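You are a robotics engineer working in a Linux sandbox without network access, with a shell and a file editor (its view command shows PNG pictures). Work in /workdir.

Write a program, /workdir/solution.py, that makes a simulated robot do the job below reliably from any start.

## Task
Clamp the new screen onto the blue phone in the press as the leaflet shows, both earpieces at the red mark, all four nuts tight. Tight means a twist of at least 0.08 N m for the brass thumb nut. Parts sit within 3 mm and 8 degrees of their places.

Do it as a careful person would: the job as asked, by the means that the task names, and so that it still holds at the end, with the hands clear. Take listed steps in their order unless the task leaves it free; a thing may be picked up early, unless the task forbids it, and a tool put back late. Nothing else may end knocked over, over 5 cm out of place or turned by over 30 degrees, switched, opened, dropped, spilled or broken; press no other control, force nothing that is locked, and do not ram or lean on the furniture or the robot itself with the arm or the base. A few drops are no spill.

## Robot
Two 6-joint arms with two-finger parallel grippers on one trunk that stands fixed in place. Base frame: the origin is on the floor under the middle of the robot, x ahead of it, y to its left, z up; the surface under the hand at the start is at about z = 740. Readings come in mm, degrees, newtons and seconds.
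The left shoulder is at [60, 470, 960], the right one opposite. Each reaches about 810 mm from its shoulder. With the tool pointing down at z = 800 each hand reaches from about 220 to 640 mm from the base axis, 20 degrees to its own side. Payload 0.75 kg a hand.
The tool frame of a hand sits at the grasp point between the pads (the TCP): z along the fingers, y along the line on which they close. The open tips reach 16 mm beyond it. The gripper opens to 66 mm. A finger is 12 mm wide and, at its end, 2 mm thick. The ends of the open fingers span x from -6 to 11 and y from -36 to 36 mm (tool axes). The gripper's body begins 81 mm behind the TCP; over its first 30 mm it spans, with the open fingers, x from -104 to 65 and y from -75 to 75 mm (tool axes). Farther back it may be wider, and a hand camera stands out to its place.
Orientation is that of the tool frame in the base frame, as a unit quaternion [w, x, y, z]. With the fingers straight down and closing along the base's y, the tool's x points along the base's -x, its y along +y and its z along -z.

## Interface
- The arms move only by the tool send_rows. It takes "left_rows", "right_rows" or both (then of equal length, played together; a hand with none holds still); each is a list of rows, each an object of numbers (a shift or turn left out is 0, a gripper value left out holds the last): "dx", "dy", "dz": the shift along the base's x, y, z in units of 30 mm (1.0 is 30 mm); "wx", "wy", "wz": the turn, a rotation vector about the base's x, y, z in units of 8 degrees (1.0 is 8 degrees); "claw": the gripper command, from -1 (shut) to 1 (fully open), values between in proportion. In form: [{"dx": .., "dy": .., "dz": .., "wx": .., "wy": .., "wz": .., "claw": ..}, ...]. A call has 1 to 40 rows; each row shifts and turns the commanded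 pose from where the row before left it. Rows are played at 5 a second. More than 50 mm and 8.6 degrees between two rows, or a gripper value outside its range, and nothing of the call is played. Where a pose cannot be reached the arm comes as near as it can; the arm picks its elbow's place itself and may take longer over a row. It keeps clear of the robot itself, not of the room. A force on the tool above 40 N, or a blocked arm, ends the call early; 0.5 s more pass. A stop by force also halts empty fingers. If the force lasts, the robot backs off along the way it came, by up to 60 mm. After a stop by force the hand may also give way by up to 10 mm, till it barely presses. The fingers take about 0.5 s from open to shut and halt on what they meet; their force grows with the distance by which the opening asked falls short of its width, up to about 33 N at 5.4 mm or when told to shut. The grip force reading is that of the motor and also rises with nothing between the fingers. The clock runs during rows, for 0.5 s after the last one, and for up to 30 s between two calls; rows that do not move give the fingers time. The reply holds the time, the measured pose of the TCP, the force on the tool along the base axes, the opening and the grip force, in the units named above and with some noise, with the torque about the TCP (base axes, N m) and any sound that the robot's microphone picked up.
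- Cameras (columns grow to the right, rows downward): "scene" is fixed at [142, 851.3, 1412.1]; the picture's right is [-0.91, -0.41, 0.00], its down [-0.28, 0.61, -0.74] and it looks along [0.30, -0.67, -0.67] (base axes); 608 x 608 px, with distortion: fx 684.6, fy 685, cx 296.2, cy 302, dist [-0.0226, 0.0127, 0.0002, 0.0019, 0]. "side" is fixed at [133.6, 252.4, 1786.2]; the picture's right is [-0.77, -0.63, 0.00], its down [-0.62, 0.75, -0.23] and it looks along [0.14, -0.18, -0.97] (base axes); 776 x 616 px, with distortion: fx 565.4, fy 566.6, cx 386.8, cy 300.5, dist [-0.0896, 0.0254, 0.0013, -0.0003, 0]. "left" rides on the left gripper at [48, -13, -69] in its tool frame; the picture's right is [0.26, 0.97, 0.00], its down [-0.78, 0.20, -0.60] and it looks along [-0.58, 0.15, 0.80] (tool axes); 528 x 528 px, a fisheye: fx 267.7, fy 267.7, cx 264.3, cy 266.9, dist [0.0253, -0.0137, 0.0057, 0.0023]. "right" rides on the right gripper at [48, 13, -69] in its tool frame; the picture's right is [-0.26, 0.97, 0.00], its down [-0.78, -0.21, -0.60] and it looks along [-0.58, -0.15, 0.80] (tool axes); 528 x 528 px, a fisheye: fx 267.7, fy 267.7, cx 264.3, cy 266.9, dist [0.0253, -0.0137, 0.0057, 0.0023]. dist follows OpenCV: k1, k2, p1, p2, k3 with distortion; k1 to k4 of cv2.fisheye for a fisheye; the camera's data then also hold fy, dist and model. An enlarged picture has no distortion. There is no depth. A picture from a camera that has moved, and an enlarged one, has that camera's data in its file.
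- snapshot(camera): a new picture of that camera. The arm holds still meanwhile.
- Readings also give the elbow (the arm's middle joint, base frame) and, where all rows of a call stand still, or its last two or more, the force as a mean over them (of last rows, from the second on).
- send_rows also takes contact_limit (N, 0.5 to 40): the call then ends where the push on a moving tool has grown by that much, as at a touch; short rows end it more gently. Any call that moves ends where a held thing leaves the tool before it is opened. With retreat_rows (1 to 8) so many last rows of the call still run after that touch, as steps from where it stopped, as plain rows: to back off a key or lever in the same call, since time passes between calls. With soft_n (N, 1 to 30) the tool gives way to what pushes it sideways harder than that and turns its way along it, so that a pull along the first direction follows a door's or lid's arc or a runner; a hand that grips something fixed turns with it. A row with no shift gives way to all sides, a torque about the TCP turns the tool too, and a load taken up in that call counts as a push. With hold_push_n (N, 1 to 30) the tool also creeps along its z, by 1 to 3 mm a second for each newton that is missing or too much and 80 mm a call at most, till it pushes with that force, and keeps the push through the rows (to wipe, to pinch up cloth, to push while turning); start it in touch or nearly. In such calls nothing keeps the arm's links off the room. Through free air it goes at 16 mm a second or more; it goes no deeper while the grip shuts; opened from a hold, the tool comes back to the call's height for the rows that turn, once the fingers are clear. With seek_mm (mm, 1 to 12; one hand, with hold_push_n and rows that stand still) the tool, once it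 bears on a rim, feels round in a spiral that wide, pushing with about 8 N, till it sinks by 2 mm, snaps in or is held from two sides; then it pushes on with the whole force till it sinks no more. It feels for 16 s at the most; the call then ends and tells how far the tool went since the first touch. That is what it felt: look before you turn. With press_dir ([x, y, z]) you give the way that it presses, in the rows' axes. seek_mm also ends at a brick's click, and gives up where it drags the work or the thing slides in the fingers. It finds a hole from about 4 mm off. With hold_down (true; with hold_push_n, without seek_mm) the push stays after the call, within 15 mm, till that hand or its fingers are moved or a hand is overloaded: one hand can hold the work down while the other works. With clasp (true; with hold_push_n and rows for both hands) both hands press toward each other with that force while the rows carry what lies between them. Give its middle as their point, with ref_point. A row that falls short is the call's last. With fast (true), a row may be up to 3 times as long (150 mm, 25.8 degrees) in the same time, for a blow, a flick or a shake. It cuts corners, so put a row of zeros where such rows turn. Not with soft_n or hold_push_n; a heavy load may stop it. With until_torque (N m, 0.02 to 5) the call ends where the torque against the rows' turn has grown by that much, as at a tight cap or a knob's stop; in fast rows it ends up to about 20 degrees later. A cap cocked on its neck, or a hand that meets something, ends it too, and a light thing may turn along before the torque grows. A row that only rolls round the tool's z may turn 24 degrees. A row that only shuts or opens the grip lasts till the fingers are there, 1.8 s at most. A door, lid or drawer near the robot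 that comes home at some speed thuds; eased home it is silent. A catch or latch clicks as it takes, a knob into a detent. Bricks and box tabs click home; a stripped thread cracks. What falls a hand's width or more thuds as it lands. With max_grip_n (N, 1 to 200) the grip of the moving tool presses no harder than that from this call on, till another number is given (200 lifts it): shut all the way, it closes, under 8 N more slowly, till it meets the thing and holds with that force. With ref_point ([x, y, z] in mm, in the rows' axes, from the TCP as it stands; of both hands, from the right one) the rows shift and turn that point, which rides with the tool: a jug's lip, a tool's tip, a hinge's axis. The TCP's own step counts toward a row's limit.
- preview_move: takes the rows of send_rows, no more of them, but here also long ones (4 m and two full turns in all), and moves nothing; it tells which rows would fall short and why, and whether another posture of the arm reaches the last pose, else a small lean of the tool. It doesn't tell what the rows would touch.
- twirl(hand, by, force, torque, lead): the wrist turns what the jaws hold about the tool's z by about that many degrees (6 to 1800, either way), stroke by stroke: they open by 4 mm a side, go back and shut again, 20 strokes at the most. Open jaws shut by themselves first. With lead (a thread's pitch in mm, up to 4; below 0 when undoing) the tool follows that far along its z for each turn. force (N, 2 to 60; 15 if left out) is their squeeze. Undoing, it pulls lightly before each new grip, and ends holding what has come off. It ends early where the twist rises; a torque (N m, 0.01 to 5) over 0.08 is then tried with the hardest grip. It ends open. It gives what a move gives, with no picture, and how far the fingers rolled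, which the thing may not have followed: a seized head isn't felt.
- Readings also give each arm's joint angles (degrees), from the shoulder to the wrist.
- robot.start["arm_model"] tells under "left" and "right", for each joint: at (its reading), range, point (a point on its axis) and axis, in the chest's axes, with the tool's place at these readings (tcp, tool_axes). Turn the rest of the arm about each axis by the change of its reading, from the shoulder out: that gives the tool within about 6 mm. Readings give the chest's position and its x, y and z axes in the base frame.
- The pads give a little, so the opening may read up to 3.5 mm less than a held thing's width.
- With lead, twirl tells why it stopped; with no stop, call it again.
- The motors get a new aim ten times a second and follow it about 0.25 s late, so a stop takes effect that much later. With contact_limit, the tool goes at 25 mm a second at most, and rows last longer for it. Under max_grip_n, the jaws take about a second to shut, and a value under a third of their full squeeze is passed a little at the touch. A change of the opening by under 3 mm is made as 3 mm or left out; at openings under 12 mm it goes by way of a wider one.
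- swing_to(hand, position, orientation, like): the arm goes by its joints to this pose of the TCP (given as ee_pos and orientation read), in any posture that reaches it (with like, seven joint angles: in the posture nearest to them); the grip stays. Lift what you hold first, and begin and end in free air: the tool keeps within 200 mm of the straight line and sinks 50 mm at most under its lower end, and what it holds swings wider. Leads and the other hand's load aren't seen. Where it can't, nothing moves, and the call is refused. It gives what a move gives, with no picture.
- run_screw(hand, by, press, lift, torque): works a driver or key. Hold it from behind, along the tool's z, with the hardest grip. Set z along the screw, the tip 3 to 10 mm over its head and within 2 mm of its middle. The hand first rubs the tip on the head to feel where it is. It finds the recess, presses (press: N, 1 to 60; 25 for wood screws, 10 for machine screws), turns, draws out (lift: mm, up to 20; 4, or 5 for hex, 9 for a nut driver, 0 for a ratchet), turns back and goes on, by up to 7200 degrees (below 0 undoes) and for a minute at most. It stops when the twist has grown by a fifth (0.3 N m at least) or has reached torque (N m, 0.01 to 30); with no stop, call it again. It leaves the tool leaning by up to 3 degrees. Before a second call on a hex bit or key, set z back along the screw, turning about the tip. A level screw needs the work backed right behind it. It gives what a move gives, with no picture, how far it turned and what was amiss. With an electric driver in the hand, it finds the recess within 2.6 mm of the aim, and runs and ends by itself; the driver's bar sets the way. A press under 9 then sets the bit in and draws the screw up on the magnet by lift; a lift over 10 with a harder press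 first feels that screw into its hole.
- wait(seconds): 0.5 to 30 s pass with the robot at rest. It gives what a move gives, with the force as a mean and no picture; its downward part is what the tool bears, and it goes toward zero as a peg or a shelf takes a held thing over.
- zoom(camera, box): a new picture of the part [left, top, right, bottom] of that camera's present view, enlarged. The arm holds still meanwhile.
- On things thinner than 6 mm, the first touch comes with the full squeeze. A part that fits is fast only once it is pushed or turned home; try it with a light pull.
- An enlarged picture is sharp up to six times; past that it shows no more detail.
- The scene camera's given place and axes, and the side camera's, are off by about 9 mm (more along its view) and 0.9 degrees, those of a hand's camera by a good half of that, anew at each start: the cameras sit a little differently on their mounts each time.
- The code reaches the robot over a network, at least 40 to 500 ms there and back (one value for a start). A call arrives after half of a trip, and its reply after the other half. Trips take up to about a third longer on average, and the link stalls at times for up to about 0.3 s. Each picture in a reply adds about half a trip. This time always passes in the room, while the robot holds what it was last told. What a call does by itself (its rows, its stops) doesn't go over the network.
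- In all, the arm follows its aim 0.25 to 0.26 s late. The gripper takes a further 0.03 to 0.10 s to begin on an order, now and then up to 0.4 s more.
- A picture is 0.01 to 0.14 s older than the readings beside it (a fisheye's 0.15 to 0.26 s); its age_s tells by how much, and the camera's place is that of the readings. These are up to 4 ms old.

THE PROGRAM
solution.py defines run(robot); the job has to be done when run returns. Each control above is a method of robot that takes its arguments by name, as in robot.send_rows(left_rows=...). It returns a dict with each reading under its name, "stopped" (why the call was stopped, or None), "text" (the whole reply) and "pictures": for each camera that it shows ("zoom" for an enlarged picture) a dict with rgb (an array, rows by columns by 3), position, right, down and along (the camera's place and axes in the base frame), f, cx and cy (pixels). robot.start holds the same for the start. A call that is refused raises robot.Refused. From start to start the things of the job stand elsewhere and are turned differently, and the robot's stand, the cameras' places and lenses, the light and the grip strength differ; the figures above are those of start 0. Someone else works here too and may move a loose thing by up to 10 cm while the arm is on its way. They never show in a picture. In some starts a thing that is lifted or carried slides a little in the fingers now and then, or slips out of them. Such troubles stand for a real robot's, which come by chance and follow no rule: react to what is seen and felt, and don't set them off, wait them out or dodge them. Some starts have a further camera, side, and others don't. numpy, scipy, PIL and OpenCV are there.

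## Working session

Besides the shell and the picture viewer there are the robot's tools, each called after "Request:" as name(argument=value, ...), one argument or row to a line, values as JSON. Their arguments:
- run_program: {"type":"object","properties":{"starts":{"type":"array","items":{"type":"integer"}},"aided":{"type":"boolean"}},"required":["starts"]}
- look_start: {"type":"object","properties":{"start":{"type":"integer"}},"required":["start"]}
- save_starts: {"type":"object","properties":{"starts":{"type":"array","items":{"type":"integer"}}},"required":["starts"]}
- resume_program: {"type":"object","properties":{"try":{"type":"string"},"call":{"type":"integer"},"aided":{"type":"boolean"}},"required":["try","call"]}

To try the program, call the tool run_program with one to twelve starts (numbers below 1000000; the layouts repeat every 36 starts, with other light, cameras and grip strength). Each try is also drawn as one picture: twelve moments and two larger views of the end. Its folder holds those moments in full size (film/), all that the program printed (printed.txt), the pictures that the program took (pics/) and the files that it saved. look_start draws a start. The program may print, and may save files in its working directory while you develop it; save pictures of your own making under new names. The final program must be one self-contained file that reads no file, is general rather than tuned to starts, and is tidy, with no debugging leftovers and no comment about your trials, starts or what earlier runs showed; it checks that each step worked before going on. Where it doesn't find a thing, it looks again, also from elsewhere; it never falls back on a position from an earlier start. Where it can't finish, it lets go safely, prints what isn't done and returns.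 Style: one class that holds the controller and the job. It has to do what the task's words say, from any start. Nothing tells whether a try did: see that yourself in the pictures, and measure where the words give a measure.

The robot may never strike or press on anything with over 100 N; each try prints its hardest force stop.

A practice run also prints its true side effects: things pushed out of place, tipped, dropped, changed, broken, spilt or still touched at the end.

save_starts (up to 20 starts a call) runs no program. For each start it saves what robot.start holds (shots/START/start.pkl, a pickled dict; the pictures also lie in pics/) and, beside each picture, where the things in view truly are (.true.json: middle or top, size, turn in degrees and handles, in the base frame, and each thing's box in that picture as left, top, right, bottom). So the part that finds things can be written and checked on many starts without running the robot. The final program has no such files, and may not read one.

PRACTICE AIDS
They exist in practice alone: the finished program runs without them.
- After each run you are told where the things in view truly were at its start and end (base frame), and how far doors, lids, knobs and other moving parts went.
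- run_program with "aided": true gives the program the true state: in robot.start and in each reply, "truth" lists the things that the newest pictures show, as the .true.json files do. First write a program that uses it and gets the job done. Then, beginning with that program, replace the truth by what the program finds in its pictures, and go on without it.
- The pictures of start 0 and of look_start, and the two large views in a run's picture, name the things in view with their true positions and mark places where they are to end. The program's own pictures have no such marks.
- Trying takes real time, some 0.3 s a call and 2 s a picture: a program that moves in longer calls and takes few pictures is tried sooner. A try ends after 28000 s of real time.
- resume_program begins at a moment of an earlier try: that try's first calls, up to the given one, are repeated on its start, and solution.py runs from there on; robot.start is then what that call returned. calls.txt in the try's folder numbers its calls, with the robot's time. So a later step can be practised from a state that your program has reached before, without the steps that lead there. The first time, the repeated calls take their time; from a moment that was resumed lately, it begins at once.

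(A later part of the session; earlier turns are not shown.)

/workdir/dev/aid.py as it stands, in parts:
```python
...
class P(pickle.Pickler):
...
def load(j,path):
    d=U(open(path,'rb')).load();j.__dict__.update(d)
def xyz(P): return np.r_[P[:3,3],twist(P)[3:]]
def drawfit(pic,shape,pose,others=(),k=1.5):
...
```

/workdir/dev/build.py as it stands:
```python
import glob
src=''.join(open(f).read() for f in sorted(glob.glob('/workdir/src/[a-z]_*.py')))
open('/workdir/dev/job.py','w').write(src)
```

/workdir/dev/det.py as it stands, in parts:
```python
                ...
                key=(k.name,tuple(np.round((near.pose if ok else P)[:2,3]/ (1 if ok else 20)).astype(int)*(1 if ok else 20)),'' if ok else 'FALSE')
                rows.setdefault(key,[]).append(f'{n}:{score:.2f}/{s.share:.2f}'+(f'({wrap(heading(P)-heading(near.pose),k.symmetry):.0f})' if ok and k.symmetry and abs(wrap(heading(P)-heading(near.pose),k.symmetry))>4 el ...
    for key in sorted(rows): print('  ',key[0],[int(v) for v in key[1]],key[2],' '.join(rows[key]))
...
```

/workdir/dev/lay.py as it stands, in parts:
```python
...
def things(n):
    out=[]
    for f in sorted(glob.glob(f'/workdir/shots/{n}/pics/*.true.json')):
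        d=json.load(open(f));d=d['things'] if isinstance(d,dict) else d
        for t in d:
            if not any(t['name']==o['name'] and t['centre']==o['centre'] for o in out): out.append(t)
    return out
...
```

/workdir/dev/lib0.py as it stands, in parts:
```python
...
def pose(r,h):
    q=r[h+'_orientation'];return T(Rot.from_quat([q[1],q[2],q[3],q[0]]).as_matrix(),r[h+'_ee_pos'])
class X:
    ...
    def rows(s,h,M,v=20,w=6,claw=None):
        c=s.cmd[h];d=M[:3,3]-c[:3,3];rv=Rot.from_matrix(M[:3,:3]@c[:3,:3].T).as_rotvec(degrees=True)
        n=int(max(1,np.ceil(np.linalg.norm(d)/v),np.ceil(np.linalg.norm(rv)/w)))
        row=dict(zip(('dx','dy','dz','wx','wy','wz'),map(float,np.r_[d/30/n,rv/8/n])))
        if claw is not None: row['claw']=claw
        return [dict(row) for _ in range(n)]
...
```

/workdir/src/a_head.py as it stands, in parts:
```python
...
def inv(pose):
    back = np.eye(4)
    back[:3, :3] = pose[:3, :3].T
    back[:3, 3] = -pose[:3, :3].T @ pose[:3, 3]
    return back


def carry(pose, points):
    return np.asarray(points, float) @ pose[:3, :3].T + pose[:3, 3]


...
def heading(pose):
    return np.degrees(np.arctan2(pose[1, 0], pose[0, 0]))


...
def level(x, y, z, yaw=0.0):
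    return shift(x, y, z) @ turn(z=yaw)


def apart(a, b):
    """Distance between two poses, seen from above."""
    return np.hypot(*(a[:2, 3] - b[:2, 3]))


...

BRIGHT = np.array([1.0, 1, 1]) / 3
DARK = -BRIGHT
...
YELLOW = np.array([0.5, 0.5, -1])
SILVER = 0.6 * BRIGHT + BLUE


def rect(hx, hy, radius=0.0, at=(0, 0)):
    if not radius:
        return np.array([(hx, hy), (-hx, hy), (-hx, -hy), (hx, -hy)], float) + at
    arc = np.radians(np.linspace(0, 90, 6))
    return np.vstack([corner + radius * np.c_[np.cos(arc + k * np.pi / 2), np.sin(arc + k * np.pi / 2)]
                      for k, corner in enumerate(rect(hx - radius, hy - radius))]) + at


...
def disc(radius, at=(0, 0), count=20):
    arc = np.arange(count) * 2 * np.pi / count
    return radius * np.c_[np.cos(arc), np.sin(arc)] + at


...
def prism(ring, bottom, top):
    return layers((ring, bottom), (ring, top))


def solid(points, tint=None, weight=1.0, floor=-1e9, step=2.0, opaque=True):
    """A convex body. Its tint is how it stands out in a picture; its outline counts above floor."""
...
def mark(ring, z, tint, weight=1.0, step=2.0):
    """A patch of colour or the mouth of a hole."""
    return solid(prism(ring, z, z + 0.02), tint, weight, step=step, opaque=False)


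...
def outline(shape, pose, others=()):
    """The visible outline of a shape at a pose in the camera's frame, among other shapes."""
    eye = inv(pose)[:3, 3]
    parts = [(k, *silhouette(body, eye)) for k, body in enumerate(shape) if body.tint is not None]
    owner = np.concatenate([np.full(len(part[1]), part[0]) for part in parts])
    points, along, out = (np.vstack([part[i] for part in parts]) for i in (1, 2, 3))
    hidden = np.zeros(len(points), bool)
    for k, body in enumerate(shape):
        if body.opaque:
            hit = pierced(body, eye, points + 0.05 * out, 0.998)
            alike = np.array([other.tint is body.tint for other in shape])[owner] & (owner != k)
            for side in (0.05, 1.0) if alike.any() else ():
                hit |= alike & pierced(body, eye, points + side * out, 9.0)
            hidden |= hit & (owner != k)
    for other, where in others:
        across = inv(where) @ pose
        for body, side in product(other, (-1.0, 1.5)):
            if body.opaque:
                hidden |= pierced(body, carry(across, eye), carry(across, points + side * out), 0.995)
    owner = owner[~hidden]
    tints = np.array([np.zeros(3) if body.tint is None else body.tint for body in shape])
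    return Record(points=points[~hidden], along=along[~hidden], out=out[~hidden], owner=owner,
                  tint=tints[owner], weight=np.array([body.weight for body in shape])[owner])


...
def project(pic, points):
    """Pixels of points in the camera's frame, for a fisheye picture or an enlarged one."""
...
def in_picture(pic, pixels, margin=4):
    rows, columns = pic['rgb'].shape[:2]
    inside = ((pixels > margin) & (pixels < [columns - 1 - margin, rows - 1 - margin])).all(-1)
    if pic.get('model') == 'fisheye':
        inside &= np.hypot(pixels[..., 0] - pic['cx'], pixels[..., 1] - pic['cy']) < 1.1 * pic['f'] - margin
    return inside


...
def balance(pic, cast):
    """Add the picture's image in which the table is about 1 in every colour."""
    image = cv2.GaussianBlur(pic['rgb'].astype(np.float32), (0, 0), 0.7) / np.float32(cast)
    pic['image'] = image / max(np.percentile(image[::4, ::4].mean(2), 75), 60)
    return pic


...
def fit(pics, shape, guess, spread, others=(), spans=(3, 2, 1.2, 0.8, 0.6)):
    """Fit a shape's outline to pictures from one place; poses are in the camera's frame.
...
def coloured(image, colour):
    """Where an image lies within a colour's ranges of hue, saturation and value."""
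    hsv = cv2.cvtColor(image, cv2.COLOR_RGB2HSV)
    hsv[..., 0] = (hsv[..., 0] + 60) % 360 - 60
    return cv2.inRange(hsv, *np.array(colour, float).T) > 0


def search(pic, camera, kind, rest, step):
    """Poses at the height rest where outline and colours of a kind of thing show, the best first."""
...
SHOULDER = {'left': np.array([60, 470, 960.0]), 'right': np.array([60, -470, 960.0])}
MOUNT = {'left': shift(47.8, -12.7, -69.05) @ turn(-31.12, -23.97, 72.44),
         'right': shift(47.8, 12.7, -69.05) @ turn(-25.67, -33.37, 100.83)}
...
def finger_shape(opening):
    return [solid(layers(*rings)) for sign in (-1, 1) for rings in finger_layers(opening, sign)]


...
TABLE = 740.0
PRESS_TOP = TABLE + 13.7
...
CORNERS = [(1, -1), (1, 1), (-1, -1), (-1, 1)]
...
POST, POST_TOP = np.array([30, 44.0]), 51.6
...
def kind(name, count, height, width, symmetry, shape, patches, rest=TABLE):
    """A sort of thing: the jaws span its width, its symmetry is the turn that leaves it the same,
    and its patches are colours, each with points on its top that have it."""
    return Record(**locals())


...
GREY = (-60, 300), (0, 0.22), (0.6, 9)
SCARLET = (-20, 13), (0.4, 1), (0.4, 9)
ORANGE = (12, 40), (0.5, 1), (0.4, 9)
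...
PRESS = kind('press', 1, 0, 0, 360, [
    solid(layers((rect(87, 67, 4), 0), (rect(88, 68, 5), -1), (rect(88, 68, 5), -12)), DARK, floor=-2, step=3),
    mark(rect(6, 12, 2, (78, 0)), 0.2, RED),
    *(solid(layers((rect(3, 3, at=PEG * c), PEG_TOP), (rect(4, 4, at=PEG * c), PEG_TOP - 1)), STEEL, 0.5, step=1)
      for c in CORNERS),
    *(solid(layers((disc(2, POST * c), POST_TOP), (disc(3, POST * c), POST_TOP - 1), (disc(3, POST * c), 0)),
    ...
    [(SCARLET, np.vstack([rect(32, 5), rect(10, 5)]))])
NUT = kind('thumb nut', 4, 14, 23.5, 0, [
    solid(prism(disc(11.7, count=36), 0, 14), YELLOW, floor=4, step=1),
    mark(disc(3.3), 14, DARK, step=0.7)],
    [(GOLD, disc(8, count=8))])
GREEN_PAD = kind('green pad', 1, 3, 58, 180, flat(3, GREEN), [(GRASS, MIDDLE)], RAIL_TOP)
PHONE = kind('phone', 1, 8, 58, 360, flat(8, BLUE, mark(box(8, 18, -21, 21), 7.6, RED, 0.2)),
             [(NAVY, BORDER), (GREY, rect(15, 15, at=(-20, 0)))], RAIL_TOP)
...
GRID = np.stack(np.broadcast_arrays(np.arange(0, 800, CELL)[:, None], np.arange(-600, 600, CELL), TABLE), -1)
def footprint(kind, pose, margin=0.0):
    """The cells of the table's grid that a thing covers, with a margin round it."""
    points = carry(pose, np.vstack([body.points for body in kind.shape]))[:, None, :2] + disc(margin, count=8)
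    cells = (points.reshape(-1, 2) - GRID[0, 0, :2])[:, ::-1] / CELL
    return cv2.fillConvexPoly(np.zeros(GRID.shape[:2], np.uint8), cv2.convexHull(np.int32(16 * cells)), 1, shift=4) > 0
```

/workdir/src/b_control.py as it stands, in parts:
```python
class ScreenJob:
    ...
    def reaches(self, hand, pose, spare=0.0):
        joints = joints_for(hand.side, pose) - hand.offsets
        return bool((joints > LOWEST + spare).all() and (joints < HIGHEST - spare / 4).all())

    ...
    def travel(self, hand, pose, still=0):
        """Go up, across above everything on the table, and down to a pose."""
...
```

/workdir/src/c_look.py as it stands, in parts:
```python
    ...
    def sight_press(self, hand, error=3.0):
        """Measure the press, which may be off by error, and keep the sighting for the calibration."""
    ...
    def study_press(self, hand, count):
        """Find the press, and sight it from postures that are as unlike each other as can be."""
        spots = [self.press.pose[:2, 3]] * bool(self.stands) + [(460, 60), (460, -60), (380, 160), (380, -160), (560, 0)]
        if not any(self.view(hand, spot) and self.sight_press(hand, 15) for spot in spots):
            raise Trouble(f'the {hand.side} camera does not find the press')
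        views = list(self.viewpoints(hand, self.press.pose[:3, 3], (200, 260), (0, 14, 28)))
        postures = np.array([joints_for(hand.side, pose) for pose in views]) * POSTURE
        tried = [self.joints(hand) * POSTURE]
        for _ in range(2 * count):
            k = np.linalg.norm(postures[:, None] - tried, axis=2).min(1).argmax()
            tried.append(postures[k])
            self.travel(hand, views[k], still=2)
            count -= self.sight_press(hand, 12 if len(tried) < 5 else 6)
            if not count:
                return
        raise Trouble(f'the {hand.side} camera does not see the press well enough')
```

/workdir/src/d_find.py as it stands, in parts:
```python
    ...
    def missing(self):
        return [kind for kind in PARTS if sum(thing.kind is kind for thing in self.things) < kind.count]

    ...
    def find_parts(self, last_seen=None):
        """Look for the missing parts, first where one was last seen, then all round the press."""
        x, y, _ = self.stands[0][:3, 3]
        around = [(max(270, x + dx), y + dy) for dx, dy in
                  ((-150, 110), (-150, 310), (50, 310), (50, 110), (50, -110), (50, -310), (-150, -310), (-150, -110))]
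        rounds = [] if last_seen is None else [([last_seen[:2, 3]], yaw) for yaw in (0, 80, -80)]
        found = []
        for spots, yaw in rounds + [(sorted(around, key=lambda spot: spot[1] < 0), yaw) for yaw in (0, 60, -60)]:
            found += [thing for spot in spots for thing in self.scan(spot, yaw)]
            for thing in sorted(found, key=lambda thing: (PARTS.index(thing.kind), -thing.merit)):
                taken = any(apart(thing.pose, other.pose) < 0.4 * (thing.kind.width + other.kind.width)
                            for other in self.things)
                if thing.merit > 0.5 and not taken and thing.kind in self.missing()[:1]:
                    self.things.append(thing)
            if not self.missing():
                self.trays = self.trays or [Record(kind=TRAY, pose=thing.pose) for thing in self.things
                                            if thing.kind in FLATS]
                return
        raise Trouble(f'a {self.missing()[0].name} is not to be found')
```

View /tmp/a.png

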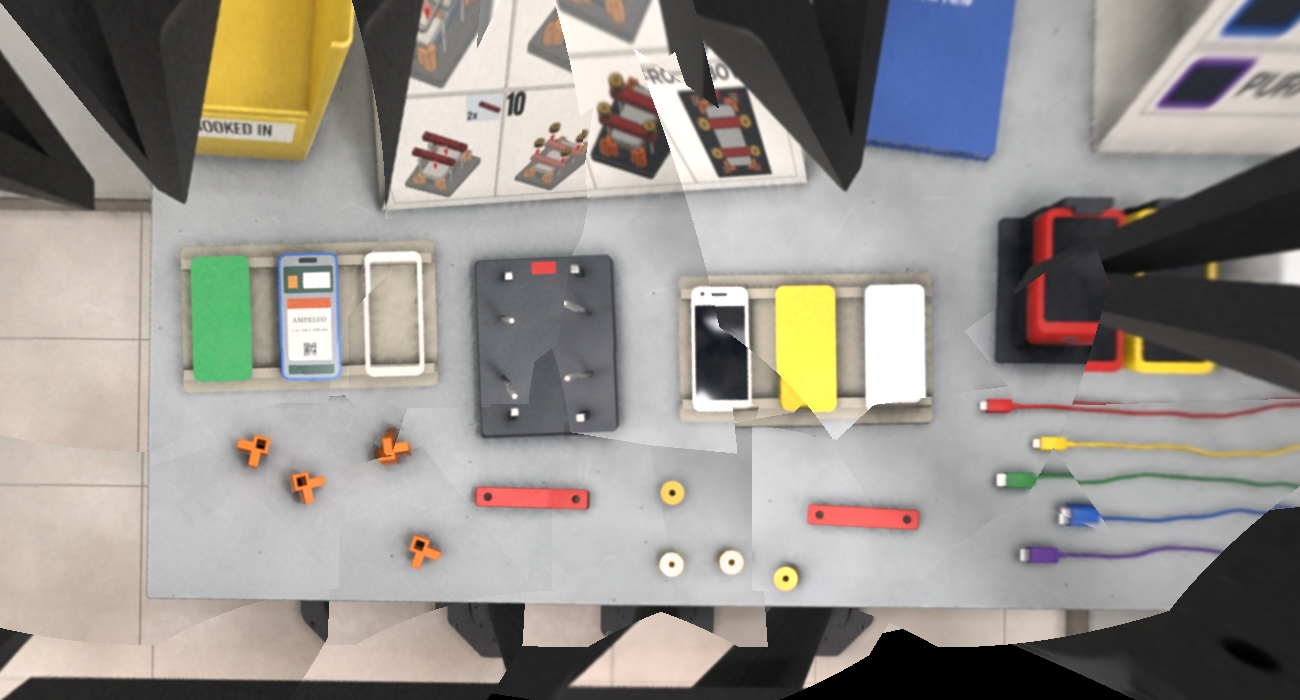

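```bash
cd /workdir && python3 - <<'E'
s=open('src/a_head.py').read()
i=s.index("NUT = kind(");j=s.index("GREEN_PAD = kind")
s=s[:i]+'''NUT = kind('thumb nut', 4, 14, 23.5, 0, [
    solid(prism(disc(11.5), 0, 13.9)),
    mark(disc(11.7, count=36), 14, BRASS, step=1),
    mark(disc(3.3), 14, DARK, step=0.7)],
    [(LIGHT, disc(8, count=8)), (SHADE, disc(0.5, count=3))])
'''+s[j:]
s=s.replace("SILVER = 0.6","BRASS = np.array([0.6, 0.4, -0.65])\nSILVER = 0.6")
s=s.replace("SCARLET =","LIGHT = (-60, 300), (0, 1), (0.55, 9)\nSHADE = (-60, 300), (0, 1), (0, 0.65)\nSCARLET =",1)
open('src/a_head.py','w').write(s)
s=open('src/c_look.py').read()
s=s.replace('''            self.travel(hand, views[k], still=2)
            count -= self.sight_press(hand, 12 if len(tried) < 5 else 6)
''','''            if self.reaches(hand, views[k]):
                self.travel(hand, views[k], still=2)
                count -= self.sight_press(hand, 12 if len(tried) < 5 else 6)
''').replace("range(2 * count)","range(3 * count)")
open('src/c_look.py','w').write(s)
E
python3 dev/build.py; cat > /tmp/t3.py <<'E'
import sys,glob;sys.path.insert(0,'/workdir/dev')
from aid import *
for run in sorted(glob.glob('runs/02[01]_*/survey.pkl')):
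    data,press=pickle.load(open(run,'rb'));rows={}
    for n,d in enumerate(data[:8]):
        pic,C=balance(d['pic'],d['cast']),d['camera'];others=[(finger_shape(66),inv(MOUNT[d['side']]))]
        for score,g in search(pic,C,NUT,TABLE,1.5):
            s=fit([pic],NUT.shape,inv(C)@g,[3,3,1.5,.5,.5,4],others);P=(C@s.pose)[:2,3]
            key=min(rows,key=lambda k:np.hypot(*(P-k)),default=None)
            if key is None or np.hypot(*(P-key))>12: key=tuple(P.round().astype(int).tolist())
            rows.setdefault(key,[]).append(score*s.share)
    print(run[5:16],' '.join(f'{k}:'+','.join(f'{x:.2f}' for x in v) for k,v in sorted(rows.items(),key=lambda kv:-max(kv[1]))[:4]),'|',[(k,round(float(max(v)),2)) for k,v in sorted(rows.items(),key=lambda kv:-max(kv[1]))[4:6]])
E
python3 /tmp/t3.py
```

```text
020_start0/ (318, -3):0.96,0.89,0.82 (285, -133):0.95,0.86 (369, -6):0.93,0.86,0.83,0.74,0.87 (350, -65):0.92,0.68,0.87,0.81 | [((285, -260), 0.41), ((312, 290), 0.4)]
020_start2/ (400, -103):0.93,0.78 (410, -218):0.76,0.91,0.81 (410, -305):0.81,0.87 (293, 54):0.57,0.81 | [((320, -114), 0.41), ((408, -357), 0.38)]
020_start3/ (368, -203):0.76,0.95 (412, -44):0.91,0.87 (436, -100):0.87,0.81 (328, -48):0.53 | [((396, 467), 0.41), ((602, -299), 0.4)]
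021_start10 (284, -14):0.91,0.88,0.87,0.86 (333, -59):0.59,0.62,0.89,0.81 (332, -145):0.51,0.86 (288, -203):0.81,0.86 | [((268, -63), 0.39), ((266, -155), 0.39)]
021_start13 (332, -286):0.81,0.96 (445, -165):0.66,0.92,0.86 (324, -217):0.82,0.92 (445, -286):0.69 | [((420, -407), 0.38), ((449, 97), 0.36)]
021_start14 (483, -99):0.87,0.65,0.76,0.74 (407, -344):0.87,0.50,0.62 (426, -218):0.84,0.48 (354, -138):0.49,0.81 | [((397, -49), 0.41), ((334, -257), 0.4)]
021_start15 (326, -276):0.91,0.96 (396, -56):0.48,0.94,0.86 (404, -117):0.91,0.57,0.86 (317, -1):0.67,0.84,0.82 | [((602, 101), 0.52), ((344, -187), 0.4)]
021_start16 (358, -22):0.94,0.86,0.81,0.82 (273, -136):0.91,0.81 (290, -81):0.85,0.86 (287, -21):0.69 | [((400, 262), 0.45), ((353, 169), 0.42)]
021_start5/ (440, -237):0.94,0.91,0.92 (335, -84):0.84,0.92 (428, -406):0.89,0.81,0.78 (390, -316):0.81,0.82 | [((430, 115), 0.34), ((477, 321), 0.32)]
021_start6/ (410, -243):0.84,0.47,0.47,0.56 (337, -190):0.61,0.84 (332, 36):0.81 (399, -33):0.80,0.50,0.67 | [((331, 129), 0.42), ((413, 172), 0.4)]
021_start7/ (370, -106):0.91,0.68,0.91,0.81 (378, -332):0.61,0.81,0.85 (388, -169):0.85,0.82,0.81 (303, -177):0.63,0.53,0.81 | [((285, -54), 0.43), ((391, 110), 0.42)]
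021_start8/ (313, -89):0.94,0.70,0.91 (418, -242):0.94,0.64 (288, -353):0.81,0.92 (403, -183):0.53,0.61 | [((342, -131), 0.4), ((345, -363), 0.38)]
021_start9/ (353, -181):0.75,0.64,0.80 (364, -225):0.75,0.70,0.78 (290, -86):0.64,0.49 (379, -279):0.46,0.37 | [((395, -88), 0.42), ((354, 15), 0.38)]
```

```bash
cd /workdir && python3 - <<'E'
s=open('src/a_head.py').read()
i=s.index("BRIGHT = np.array");j=s.index("\n\ndef rect")
s=s[:i]+'''# Tints weigh the four channels of a balanced image: red, green, blue and brass.
BRIGHT = np.array([1.0, 1, 1, 0]) / 3
DARK = -BRIGHT
STEEL = BRIGHT.copy()
RED = np.array([1.0, -1, 0, 0])
GREEN = np.array([-0.5, 1, -0.5, 0])
BLUE = np.array([-1.0, 0, 1, 0])
WARM = -BLUE
YELLOW = np.array([0.5, 0.5, -1, 0])
SILVER = 0.6 * BRIGHT + BLUE
BRASS = np.array([0.0, 0, 0, 1])
'''+s[j:]
s=s.replace("np.zeros(3) if body.tint is None","np.zeros(4) if body.tint is None")
s=s.replace('''    """Add the picture's image in which the table is about 1 in every colour."""''','''    """Add the picture's image, in which the table is about 1 in every colour; brass is yellow or glints."""''')
s=s.replace('''    pic['image'] = image / max(np.percentile(image[::4, ::4].mean(2), 75), 60)
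''','''    image /= max(np.percentile(image[::4, ::4].mean(2), 75), 60)
    pic['image'] = np.dstack([image, np.maximum(image @ np.float32(YELLOW[:3]), image.mean(2) - 0.85)])
''')
s=s.replace("hsv = cv2.cvtColor(image, cv2.COLOR_RGB2HSV)","hsv = cv2.cvtColor(image[..., :3].copy(), cv2.COLOR_RGB2HSV)")
open('src/a_head.py','w').write(s)
E
python3 dev/build.py; python3 /tmp/t3.py
```

```text
020_start0/ (369, -6):0.90,0.85,0.79,0.68,0.74 (318, -2):0.89,0.77,0.69 (350, -65):0.88,0.70,0.85,0.73 (285, -132):0.88,0.86 | [((285, -260), 0.41), ((311, 291), 0.4)]
020_start2/ (409, -304):0.76,0.86 (399, -104):0.83,0.73 (410, -217):0.68,0.82,0.78 (294, 53):0.55,0.79 | [((320, -114), 0.42), ((408, -357), 0.4)]
020_start3/ (412, -45):0.91,0.87 (368, -202):0.76,0.88 (436, -101):0.87,0.81 (602, -299):0.45,0.34,0.41 | [((397, 467), 0.37), ((518, -288), 0.37)]
021_start10 (284, -14):0.84,0.74,0.83,0.86 (288, -203):0.81,0.86 (330, -147):0.50,0.78 (333, -58):0.58,0.44,0.73,0.73 | [((409, -315), 0.41), ((267, -155), 0.39)]
021_start13 (324, -217):0.80,0.90 (332, -285):0.80,0.87 (445, -165):0.71,0.84,0.78 (444, -285):0.65 | [((420, -407), 0.39), ((381, 65), 0.35)]
021_start14 (483, -98):0.93,0.65,0.70,0.72 (408, -344):0.82,0.47,0.73 (426, -218):0.81,0.46 (354, -138):0.47,0.75 | [((397, -49), 0.42), ((334, 363), 0.41)]
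021_start15 (326, -276):0.91,0.93 (404, -117):0.91,0.50,0.81 (316, 0):0.59,0.77,0.82 (395, -55):0.44,0.82,0.74 | [((608, 113), 0.43), ((429, -331), 0.41)]
021_start16 (358, -21):0.94,0.76,0.75,0.82 (273, -137):0.87,0.78 (291, -81):0.83,0.76 (286, -21):0.66 | [((332, -256), 0.42), ((353, 170), 0.39)]
021_start5/ (440, -236):0.94,0.91,0.92 (335, -83):0.71,0.92 (428, -405):0.89,0.81,0.81 (390, -316):0.81,0.82 | [((315, -323), 0.4), ((392, -202), 0.33)]
021_start6/ (338, -190):0.60,0.84 (399, -32):0.72,0.44,0.61 (410, -243):0.72,0.45,0.44,0.51 (332, 36):0.57 | [((352, -366), 0.46), ((413, 172), 0.44)]
021_start7/ (370, -106):0.91,0.61,0.76,0.80 (388, -168):0.88,0.68,0.71 (304, -177):0.57,0.47,0.80 (378, -332):0.74,0.71,0.72 | [((327, -349), 0.37), ((285, -54), 0.37)]
021_start8/ (313, -89):0.89,0.64,0.90 (288, -353):0.81,0.82 (419, -241):0.78,0.57 (404, -183):0.51,0.59 | [((303, 177), 0.41), ((342, -131), 0.37)]
021_start9/ (354, -181):0.67,0.64,0.73 (364, -225):0.59,0.66,0.70 (291, -87):0.60,0.42 (380, -278):0.43,0.40,0.29 | [((288, -287), 0.37), ((354, 15), 0.37)]
```

```bash
cd /workdir && cat > /tmp/t4.py <<'E'
import sys,glob;sys.path.insert(0,'/workdir/dev')
from aid import *
tiles=[]
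for run in ('021_start9','021_start16','021_start6','020_start3'):
    data,press=pickle.load(open(f'runs/{run}/survey.pkl','rb'));j=Record();load(j,f'runs/{run}/cal.pkl');row=[]
    for t in [t for t in j.things if t.kind is NUT]:
      for n,d in enumerate(data[:8]):
        pic,C=balance(d['pic'],d['cast']),d['camera']
        px=project(pic,carry(inv(C),carry(t.pose,[[0,0,10]])))[0]
        if in_picture(pic,px,25) and px[1]<230 and np.linalg.norm(C[:3,3]-t.pose[:3,3])<340:
            s=fit([pic],NUT.shape,inv(C)@t.pose,[3,3,1.5,.5,.5,4]);im=drawfit(pic,NUT.shape,s.pose,k=5)
            x,y=(px*5).astype(int);a=im[y-100:y+100,x-100:x+100].copy();cv2.putText(a,f'{s.share:.2f}',(2,16),0,.6,(255,0,0),2);row.append(a)
    row=(row+[np.zeros((200,200,3),np.uint8)]*8)[:8];tiles.append(np.hstack(row))
cv2.imwrite('/tmp/a.png',np.vstack(tiles))
E
python3 /tmp/t4.py
```

```text
(no output)
```

View /tmp/a.png

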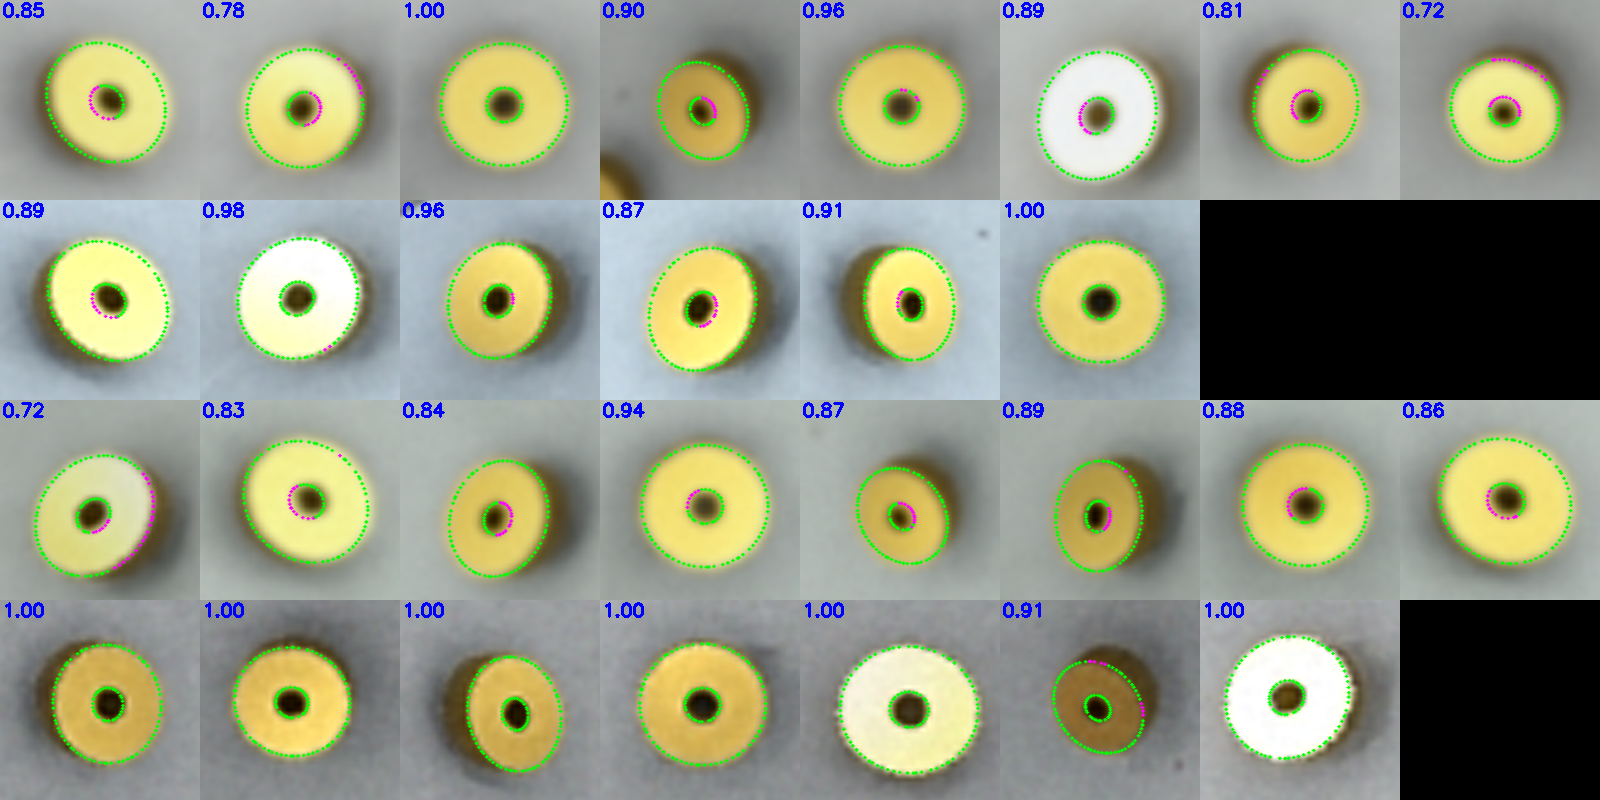

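```bash
cd /workdir && python3 - <<'E'
s=open('src/a_head.py').read()
i=s.index("NUT = kind(");j=s.index("GREEN_PAD = kind")
s=s[:i]+'''NUT = kind('thumb nut', 4, 14, 23.5, 0, [
    solid(prism(disc(11.7, count=36), 0, 14), BRASS, floor=4, step=1),
    mark(disc(3.1), 14, DARK, step=0.7)],
    [(LIGHT, disc(8, count=8))])
'''+s[j:]
s=s.replace("SHADE = (-60, 300), (0, 1), (0, 0.65)\n","").replace("LIGHT = (-60, 300), (0, 1), (0.55, 9)","LIGHT = (-60, 300), (0, 1), (0.45, 9)")
open('src/a_head.py','w').write(s)
E
python3 dev/build.py; python3 /tmp/t3.py
```

```text
020_start0/ (285, -133):0.99,1.00 (350, -65):0.99,0.65,0.99,0.99 (369, -6):0.95,0.99,0.93,0.99,0.94 (318, -3):0.97,0.99,0.97 | [((266, 12), 0.5), ((311, 291), 0.49)]
020_start2/ (410, -217):0.82,1.00,0.99 (410, -305):1.00,0.99 (399, -103):0.69,0.99,0.99 (292, 54):0.87,0.84,0.99 | [((320, -114), 0.48), ((409, -356), 0.44)]
020_start3/ (368, -202):0.99,0.99 (436, -100):0.99,0.99 (412, -44):0.99,0.99 (327, -49):0.98 | [((602, -299), 0.5), ((364, 258), 0.4)]
021_start10 (333, -59):0.98,0.93,0.88,1.00 (284, -14):0.98,0.90,0.99,0.99 (288, -203):0.99,0.99 (330, -146):0.90,0.97,0.99 | [((375, 213), 0.46), ((267, -155), 0.44)]
021_start13 (446, -165):0.81,0.99,1.00 (332, -285):0.99,0.99 (442, -286):0.99,0.99 (324, -217):0.99,0.99 | [((448, 97), 0.39), ((377, 53), 0.36)]
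021_start14 (354, -137):0.88,0.99 (407, -344):0.98,0.99,0.70 (426, -218):0.97,0.90,0.99,0.95 (483, -99):0.98,0.97,0.70,0.98 | [((401, 176), 0.48), ((397, -49), 0.45)]
021_start15 (396, -57):0.99,0.98,1.00 (404, -117):1.00,0.66,1.00 (326, -276):0.99,0.99 (317, -1):0.99,0.93,0.99 | [((429, -330), 0.48), ((344, -187), 0.44)]
021_start16 (286, -21):1.00 (273, -136):1.00,0.99 (291, -81):0.66,0.99,0.99 (358, -22):0.98,0.97,0.98,0.99 | [((396, 261), 0.46), ((306, 228), 0.46)]
021_start5/ (440, -236):0.99,0.99,0.99 (335, -83):0.96,0.81,0.99 (390, -316):0.99,0.99 (428, -406):0.99,0.99,0.89 | [((476, 320), 0.43), ((324, -237), 0.42)]
021_start6/ (410, -243):0.98,0.90,1.00,0.97 (337, -190):0.99,0.90 (399, -32):0.92,0.91,0.99 (332, 36):0.95,0.99 | [((491, 281), 0.54), ((353, -365), 0.54)]
021_start7/ (370, -106):0.97,0.89,0.93,0.99 (389, -168):0.93,0.96,0.99,0.99 (377, -331):0.86,0.99,0.97 (305, -176):0.70,0.98,0.99 | [((326, -350), 0.71), ((391, 112), 0.48)]
021_start8/ (313, -89):0.99,0.84,0.92,1.00 (288, -353):0.99,0.96 (418, -242):0.99,0.00 (403, -184):0.95,0.85,0.97 | [((291, -195), 0.51), ((345, -363), 0.44)]
021_start9/ (364, -224):0.87,1.00,0.93 (354, -181):0.90,0.99,0.98 (396, -91):0.99,0.90,0.99 (290, -86):0.87,0.97 | [((379, -278), 0.55), ((354, 16), 0.42)]
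```

```bash
cd /workdir && git mv 2>/dev/null; mv src/e_handle.py src/f_handle.py && python3 - <<'E'
s=open('src/d_find.py').read()
s=s.replace('''                taken = any(apart(thing.pose, other.pose) < 0.4 * (thing.kind.width + other.kind.width)
                            for other in self.things)
                if thing.merit > 0.5 and not taken and thing.kind in self.missing()[:1]:
                    self.things.append(thing)
''','''                if thing.merit > 0.55 and thing.kind in self.missing()[:1] and not (
                        footprint(thing.kind, thing.pose) & covered([self.press, *self.things])).sum() > 5:
                    self.things.append(thing)
''')
open('src/d_find.py','w').write(s)
s=open('src/a_head.py').read()
s=s.rstrip()+'''


def covered(things, margin=0.0):
    return np.any([footprint(thing.kind, thing.pose, margin) for thing in things], axis=0)


'''
open('src/a_head.py','w').write(s)
E
python3 dev/build.py; cat > /tmp/t5.py <<'E'
import sys,glob;sys.path.insert(0,'/workdir/dev')
from aid import *
tiles=[]
for run in sorted(glob.glob('runs/02[01]_*/cal.pkl'),key=lambda r:int(r.split('start')[1].split('/')[0])):
    j=Record();load(j,run)
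    if not j.trays: continue
    known=covered([j.press,*j.things,*j.trays],15)
    table=cv2.morphologyEx(np.uint8(j.bare|known),cv2.MORPH_CLOSE,np.ones((3,3)))
    table=cv2.morphologyEx(table,cv2.MORPH_OPEN,np.ones((7,7)))>0
    im=np.zeros(GRID.shape,np.uint8);im[j.bare]=90;im[table]=200;im[covered(j.trays)]=(120,160,180);im[covered(j.things)]=(0,0,255);im[covered([j.press])]=(60,30,30)
    tr=covered(j.trays,8);P=j.press.pose;S=np.array(list(SHOULDER.values()))[:,:2];best={}
    for x in np.arange(300,570,5):
        for y in np.arange(-60,200,5):
            G=level(x,y,PRESS_TOP,heading(P));posts=carry(G,np.c_[POST*CORNERS,np.zeros(4)])[:,:2]
            d=np.linalg.norm(posts[:,None]-S,axis=2).min(1).max()
            if d>575: continue
            f=footprint(PRESS,G)
            if (f&tr).any() or (f&~table).any(): continue
            two=np.linalg.norm(np.array([x-85,y])-S,axis=1).max()<580
            im[int(x/5),int((y+600)/5)]=(0,200,0) if two else (255,100,0)
            c=apart(G,P)
            if c<best.get(two,(999,))[0]: best[two]=(round(c),x,y,int(sum((footprint(t.kind,t.pose,8)&f).any() for t in j.things)))
    print(run[5:16],xyz(P)[[0,1,5]].round(),'two',best.get(True),'one',best.get(False),'edge',np.flatnonzero(table[:,125])[0]*5)
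    im=cv2.resize(im[30:150,20:230][::-1,::-1],None,fx=2,fy=2,interpolation=cv2.INTER_NEAREST);cv2.putText(im,run.split('start')[1].split('/')[0],(5,20),0,.7,(0,255,255),2);tiles.append(im)
tiles+=[0*tiles[0]]*(-len(tiles)%4)
cv2.imwrite('/tmp/a.png',np.vstack([np.hstack(tiles[i:i+4]) for i in range(0,len(tiles),4)]))
E
python3 /tmp/t5.py
```

```text
020_start0/ [370. 158.   7.] two (90, np.int64(325), np.int64(80), 3) one (2, np.int64(370), np.int64(160), 0) edge 195
020_start2/ [491.  33.  -2.] two (106, np.int64(385), np.int64(25), 2) one (96, np.int64(410), np.int64(85), 1) edge 245
020_start3/ [565.  90.  -8.] two None one (108, np.int64(475), np.int64(150), 2) edge 300
021_start5/ [503.  -8.   2.] two (93, np.int64(410), np.int64(0), 2) one (131, np.int64(410), np.int64(85), 2) edge 290
021_start6/ [533.  48.   0.] two (127, np.int64(415), np.int64(0), 3) one (113, np.int64(450), np.int64(125), 2) edge 290
021_start7/ [476.  -3.  -3.] two (66, np.int64(410), np.int64(0), 1) one None edge 245
021_start8/ [467.  -1.  -7.] two (58, np.int64(410), np.int64(5), 1) one None edge 240
021_start9/ [492. 108.   4.] two (121, np.int64(380), np.int64(60), 1) one (42, np.int64(460), np.int64(135), 0) edge 250
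021_start10 [422.  52.   2.] two (43, np.int64(380), np.int64(60), 2) one (96, np.int64(330), np.int64(80), 2) edge 195
021_start13 [541. -20.  -0.] two (127, np.int64(415), np.int64(0), 2) one (166, np.int64(420), np.int64(95), 2) edge 295
021_start14 [530.  51.   8.] two (130, np.int64(415), np.int64(-10), 1) one (133, np.int64(400), np.int64(75), 0) edge 290
021_start15 [459.  65.   3.] two (79, np.int64(380), np.int64(60), 2) one (53, np.int64(410), np.int64(85), 2) edge 255
```

View /tmp/a.png

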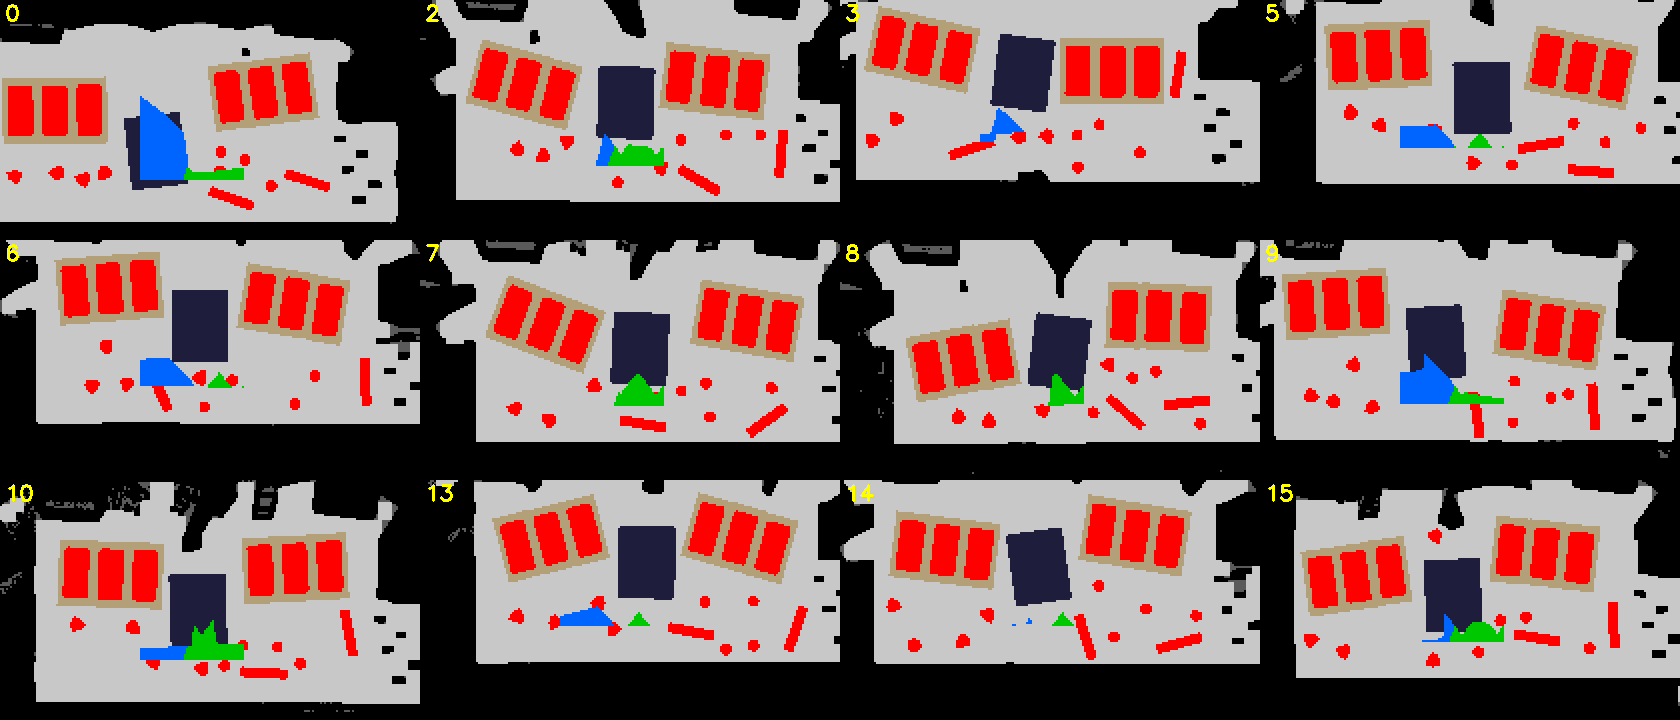

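```bash
cd /workdir && ls runs/018_start4/film && python3 -c "
import cv2
a=cv2.imread('runs/018_start4/film.png');print(a.shape)
h=a.shape[0];cv2.imwrite('/tmp/a.png',a[h//2:])"
```

```text
00_229s.png
01_229s.png
02_229s.png
03_244s.png
04_244s.png
05_244s.png
06_244s.png
07_244s.png
08_244s.png
09_244s.png
10_244s.png
11_244s.png
(1000, 1280, 3)
```

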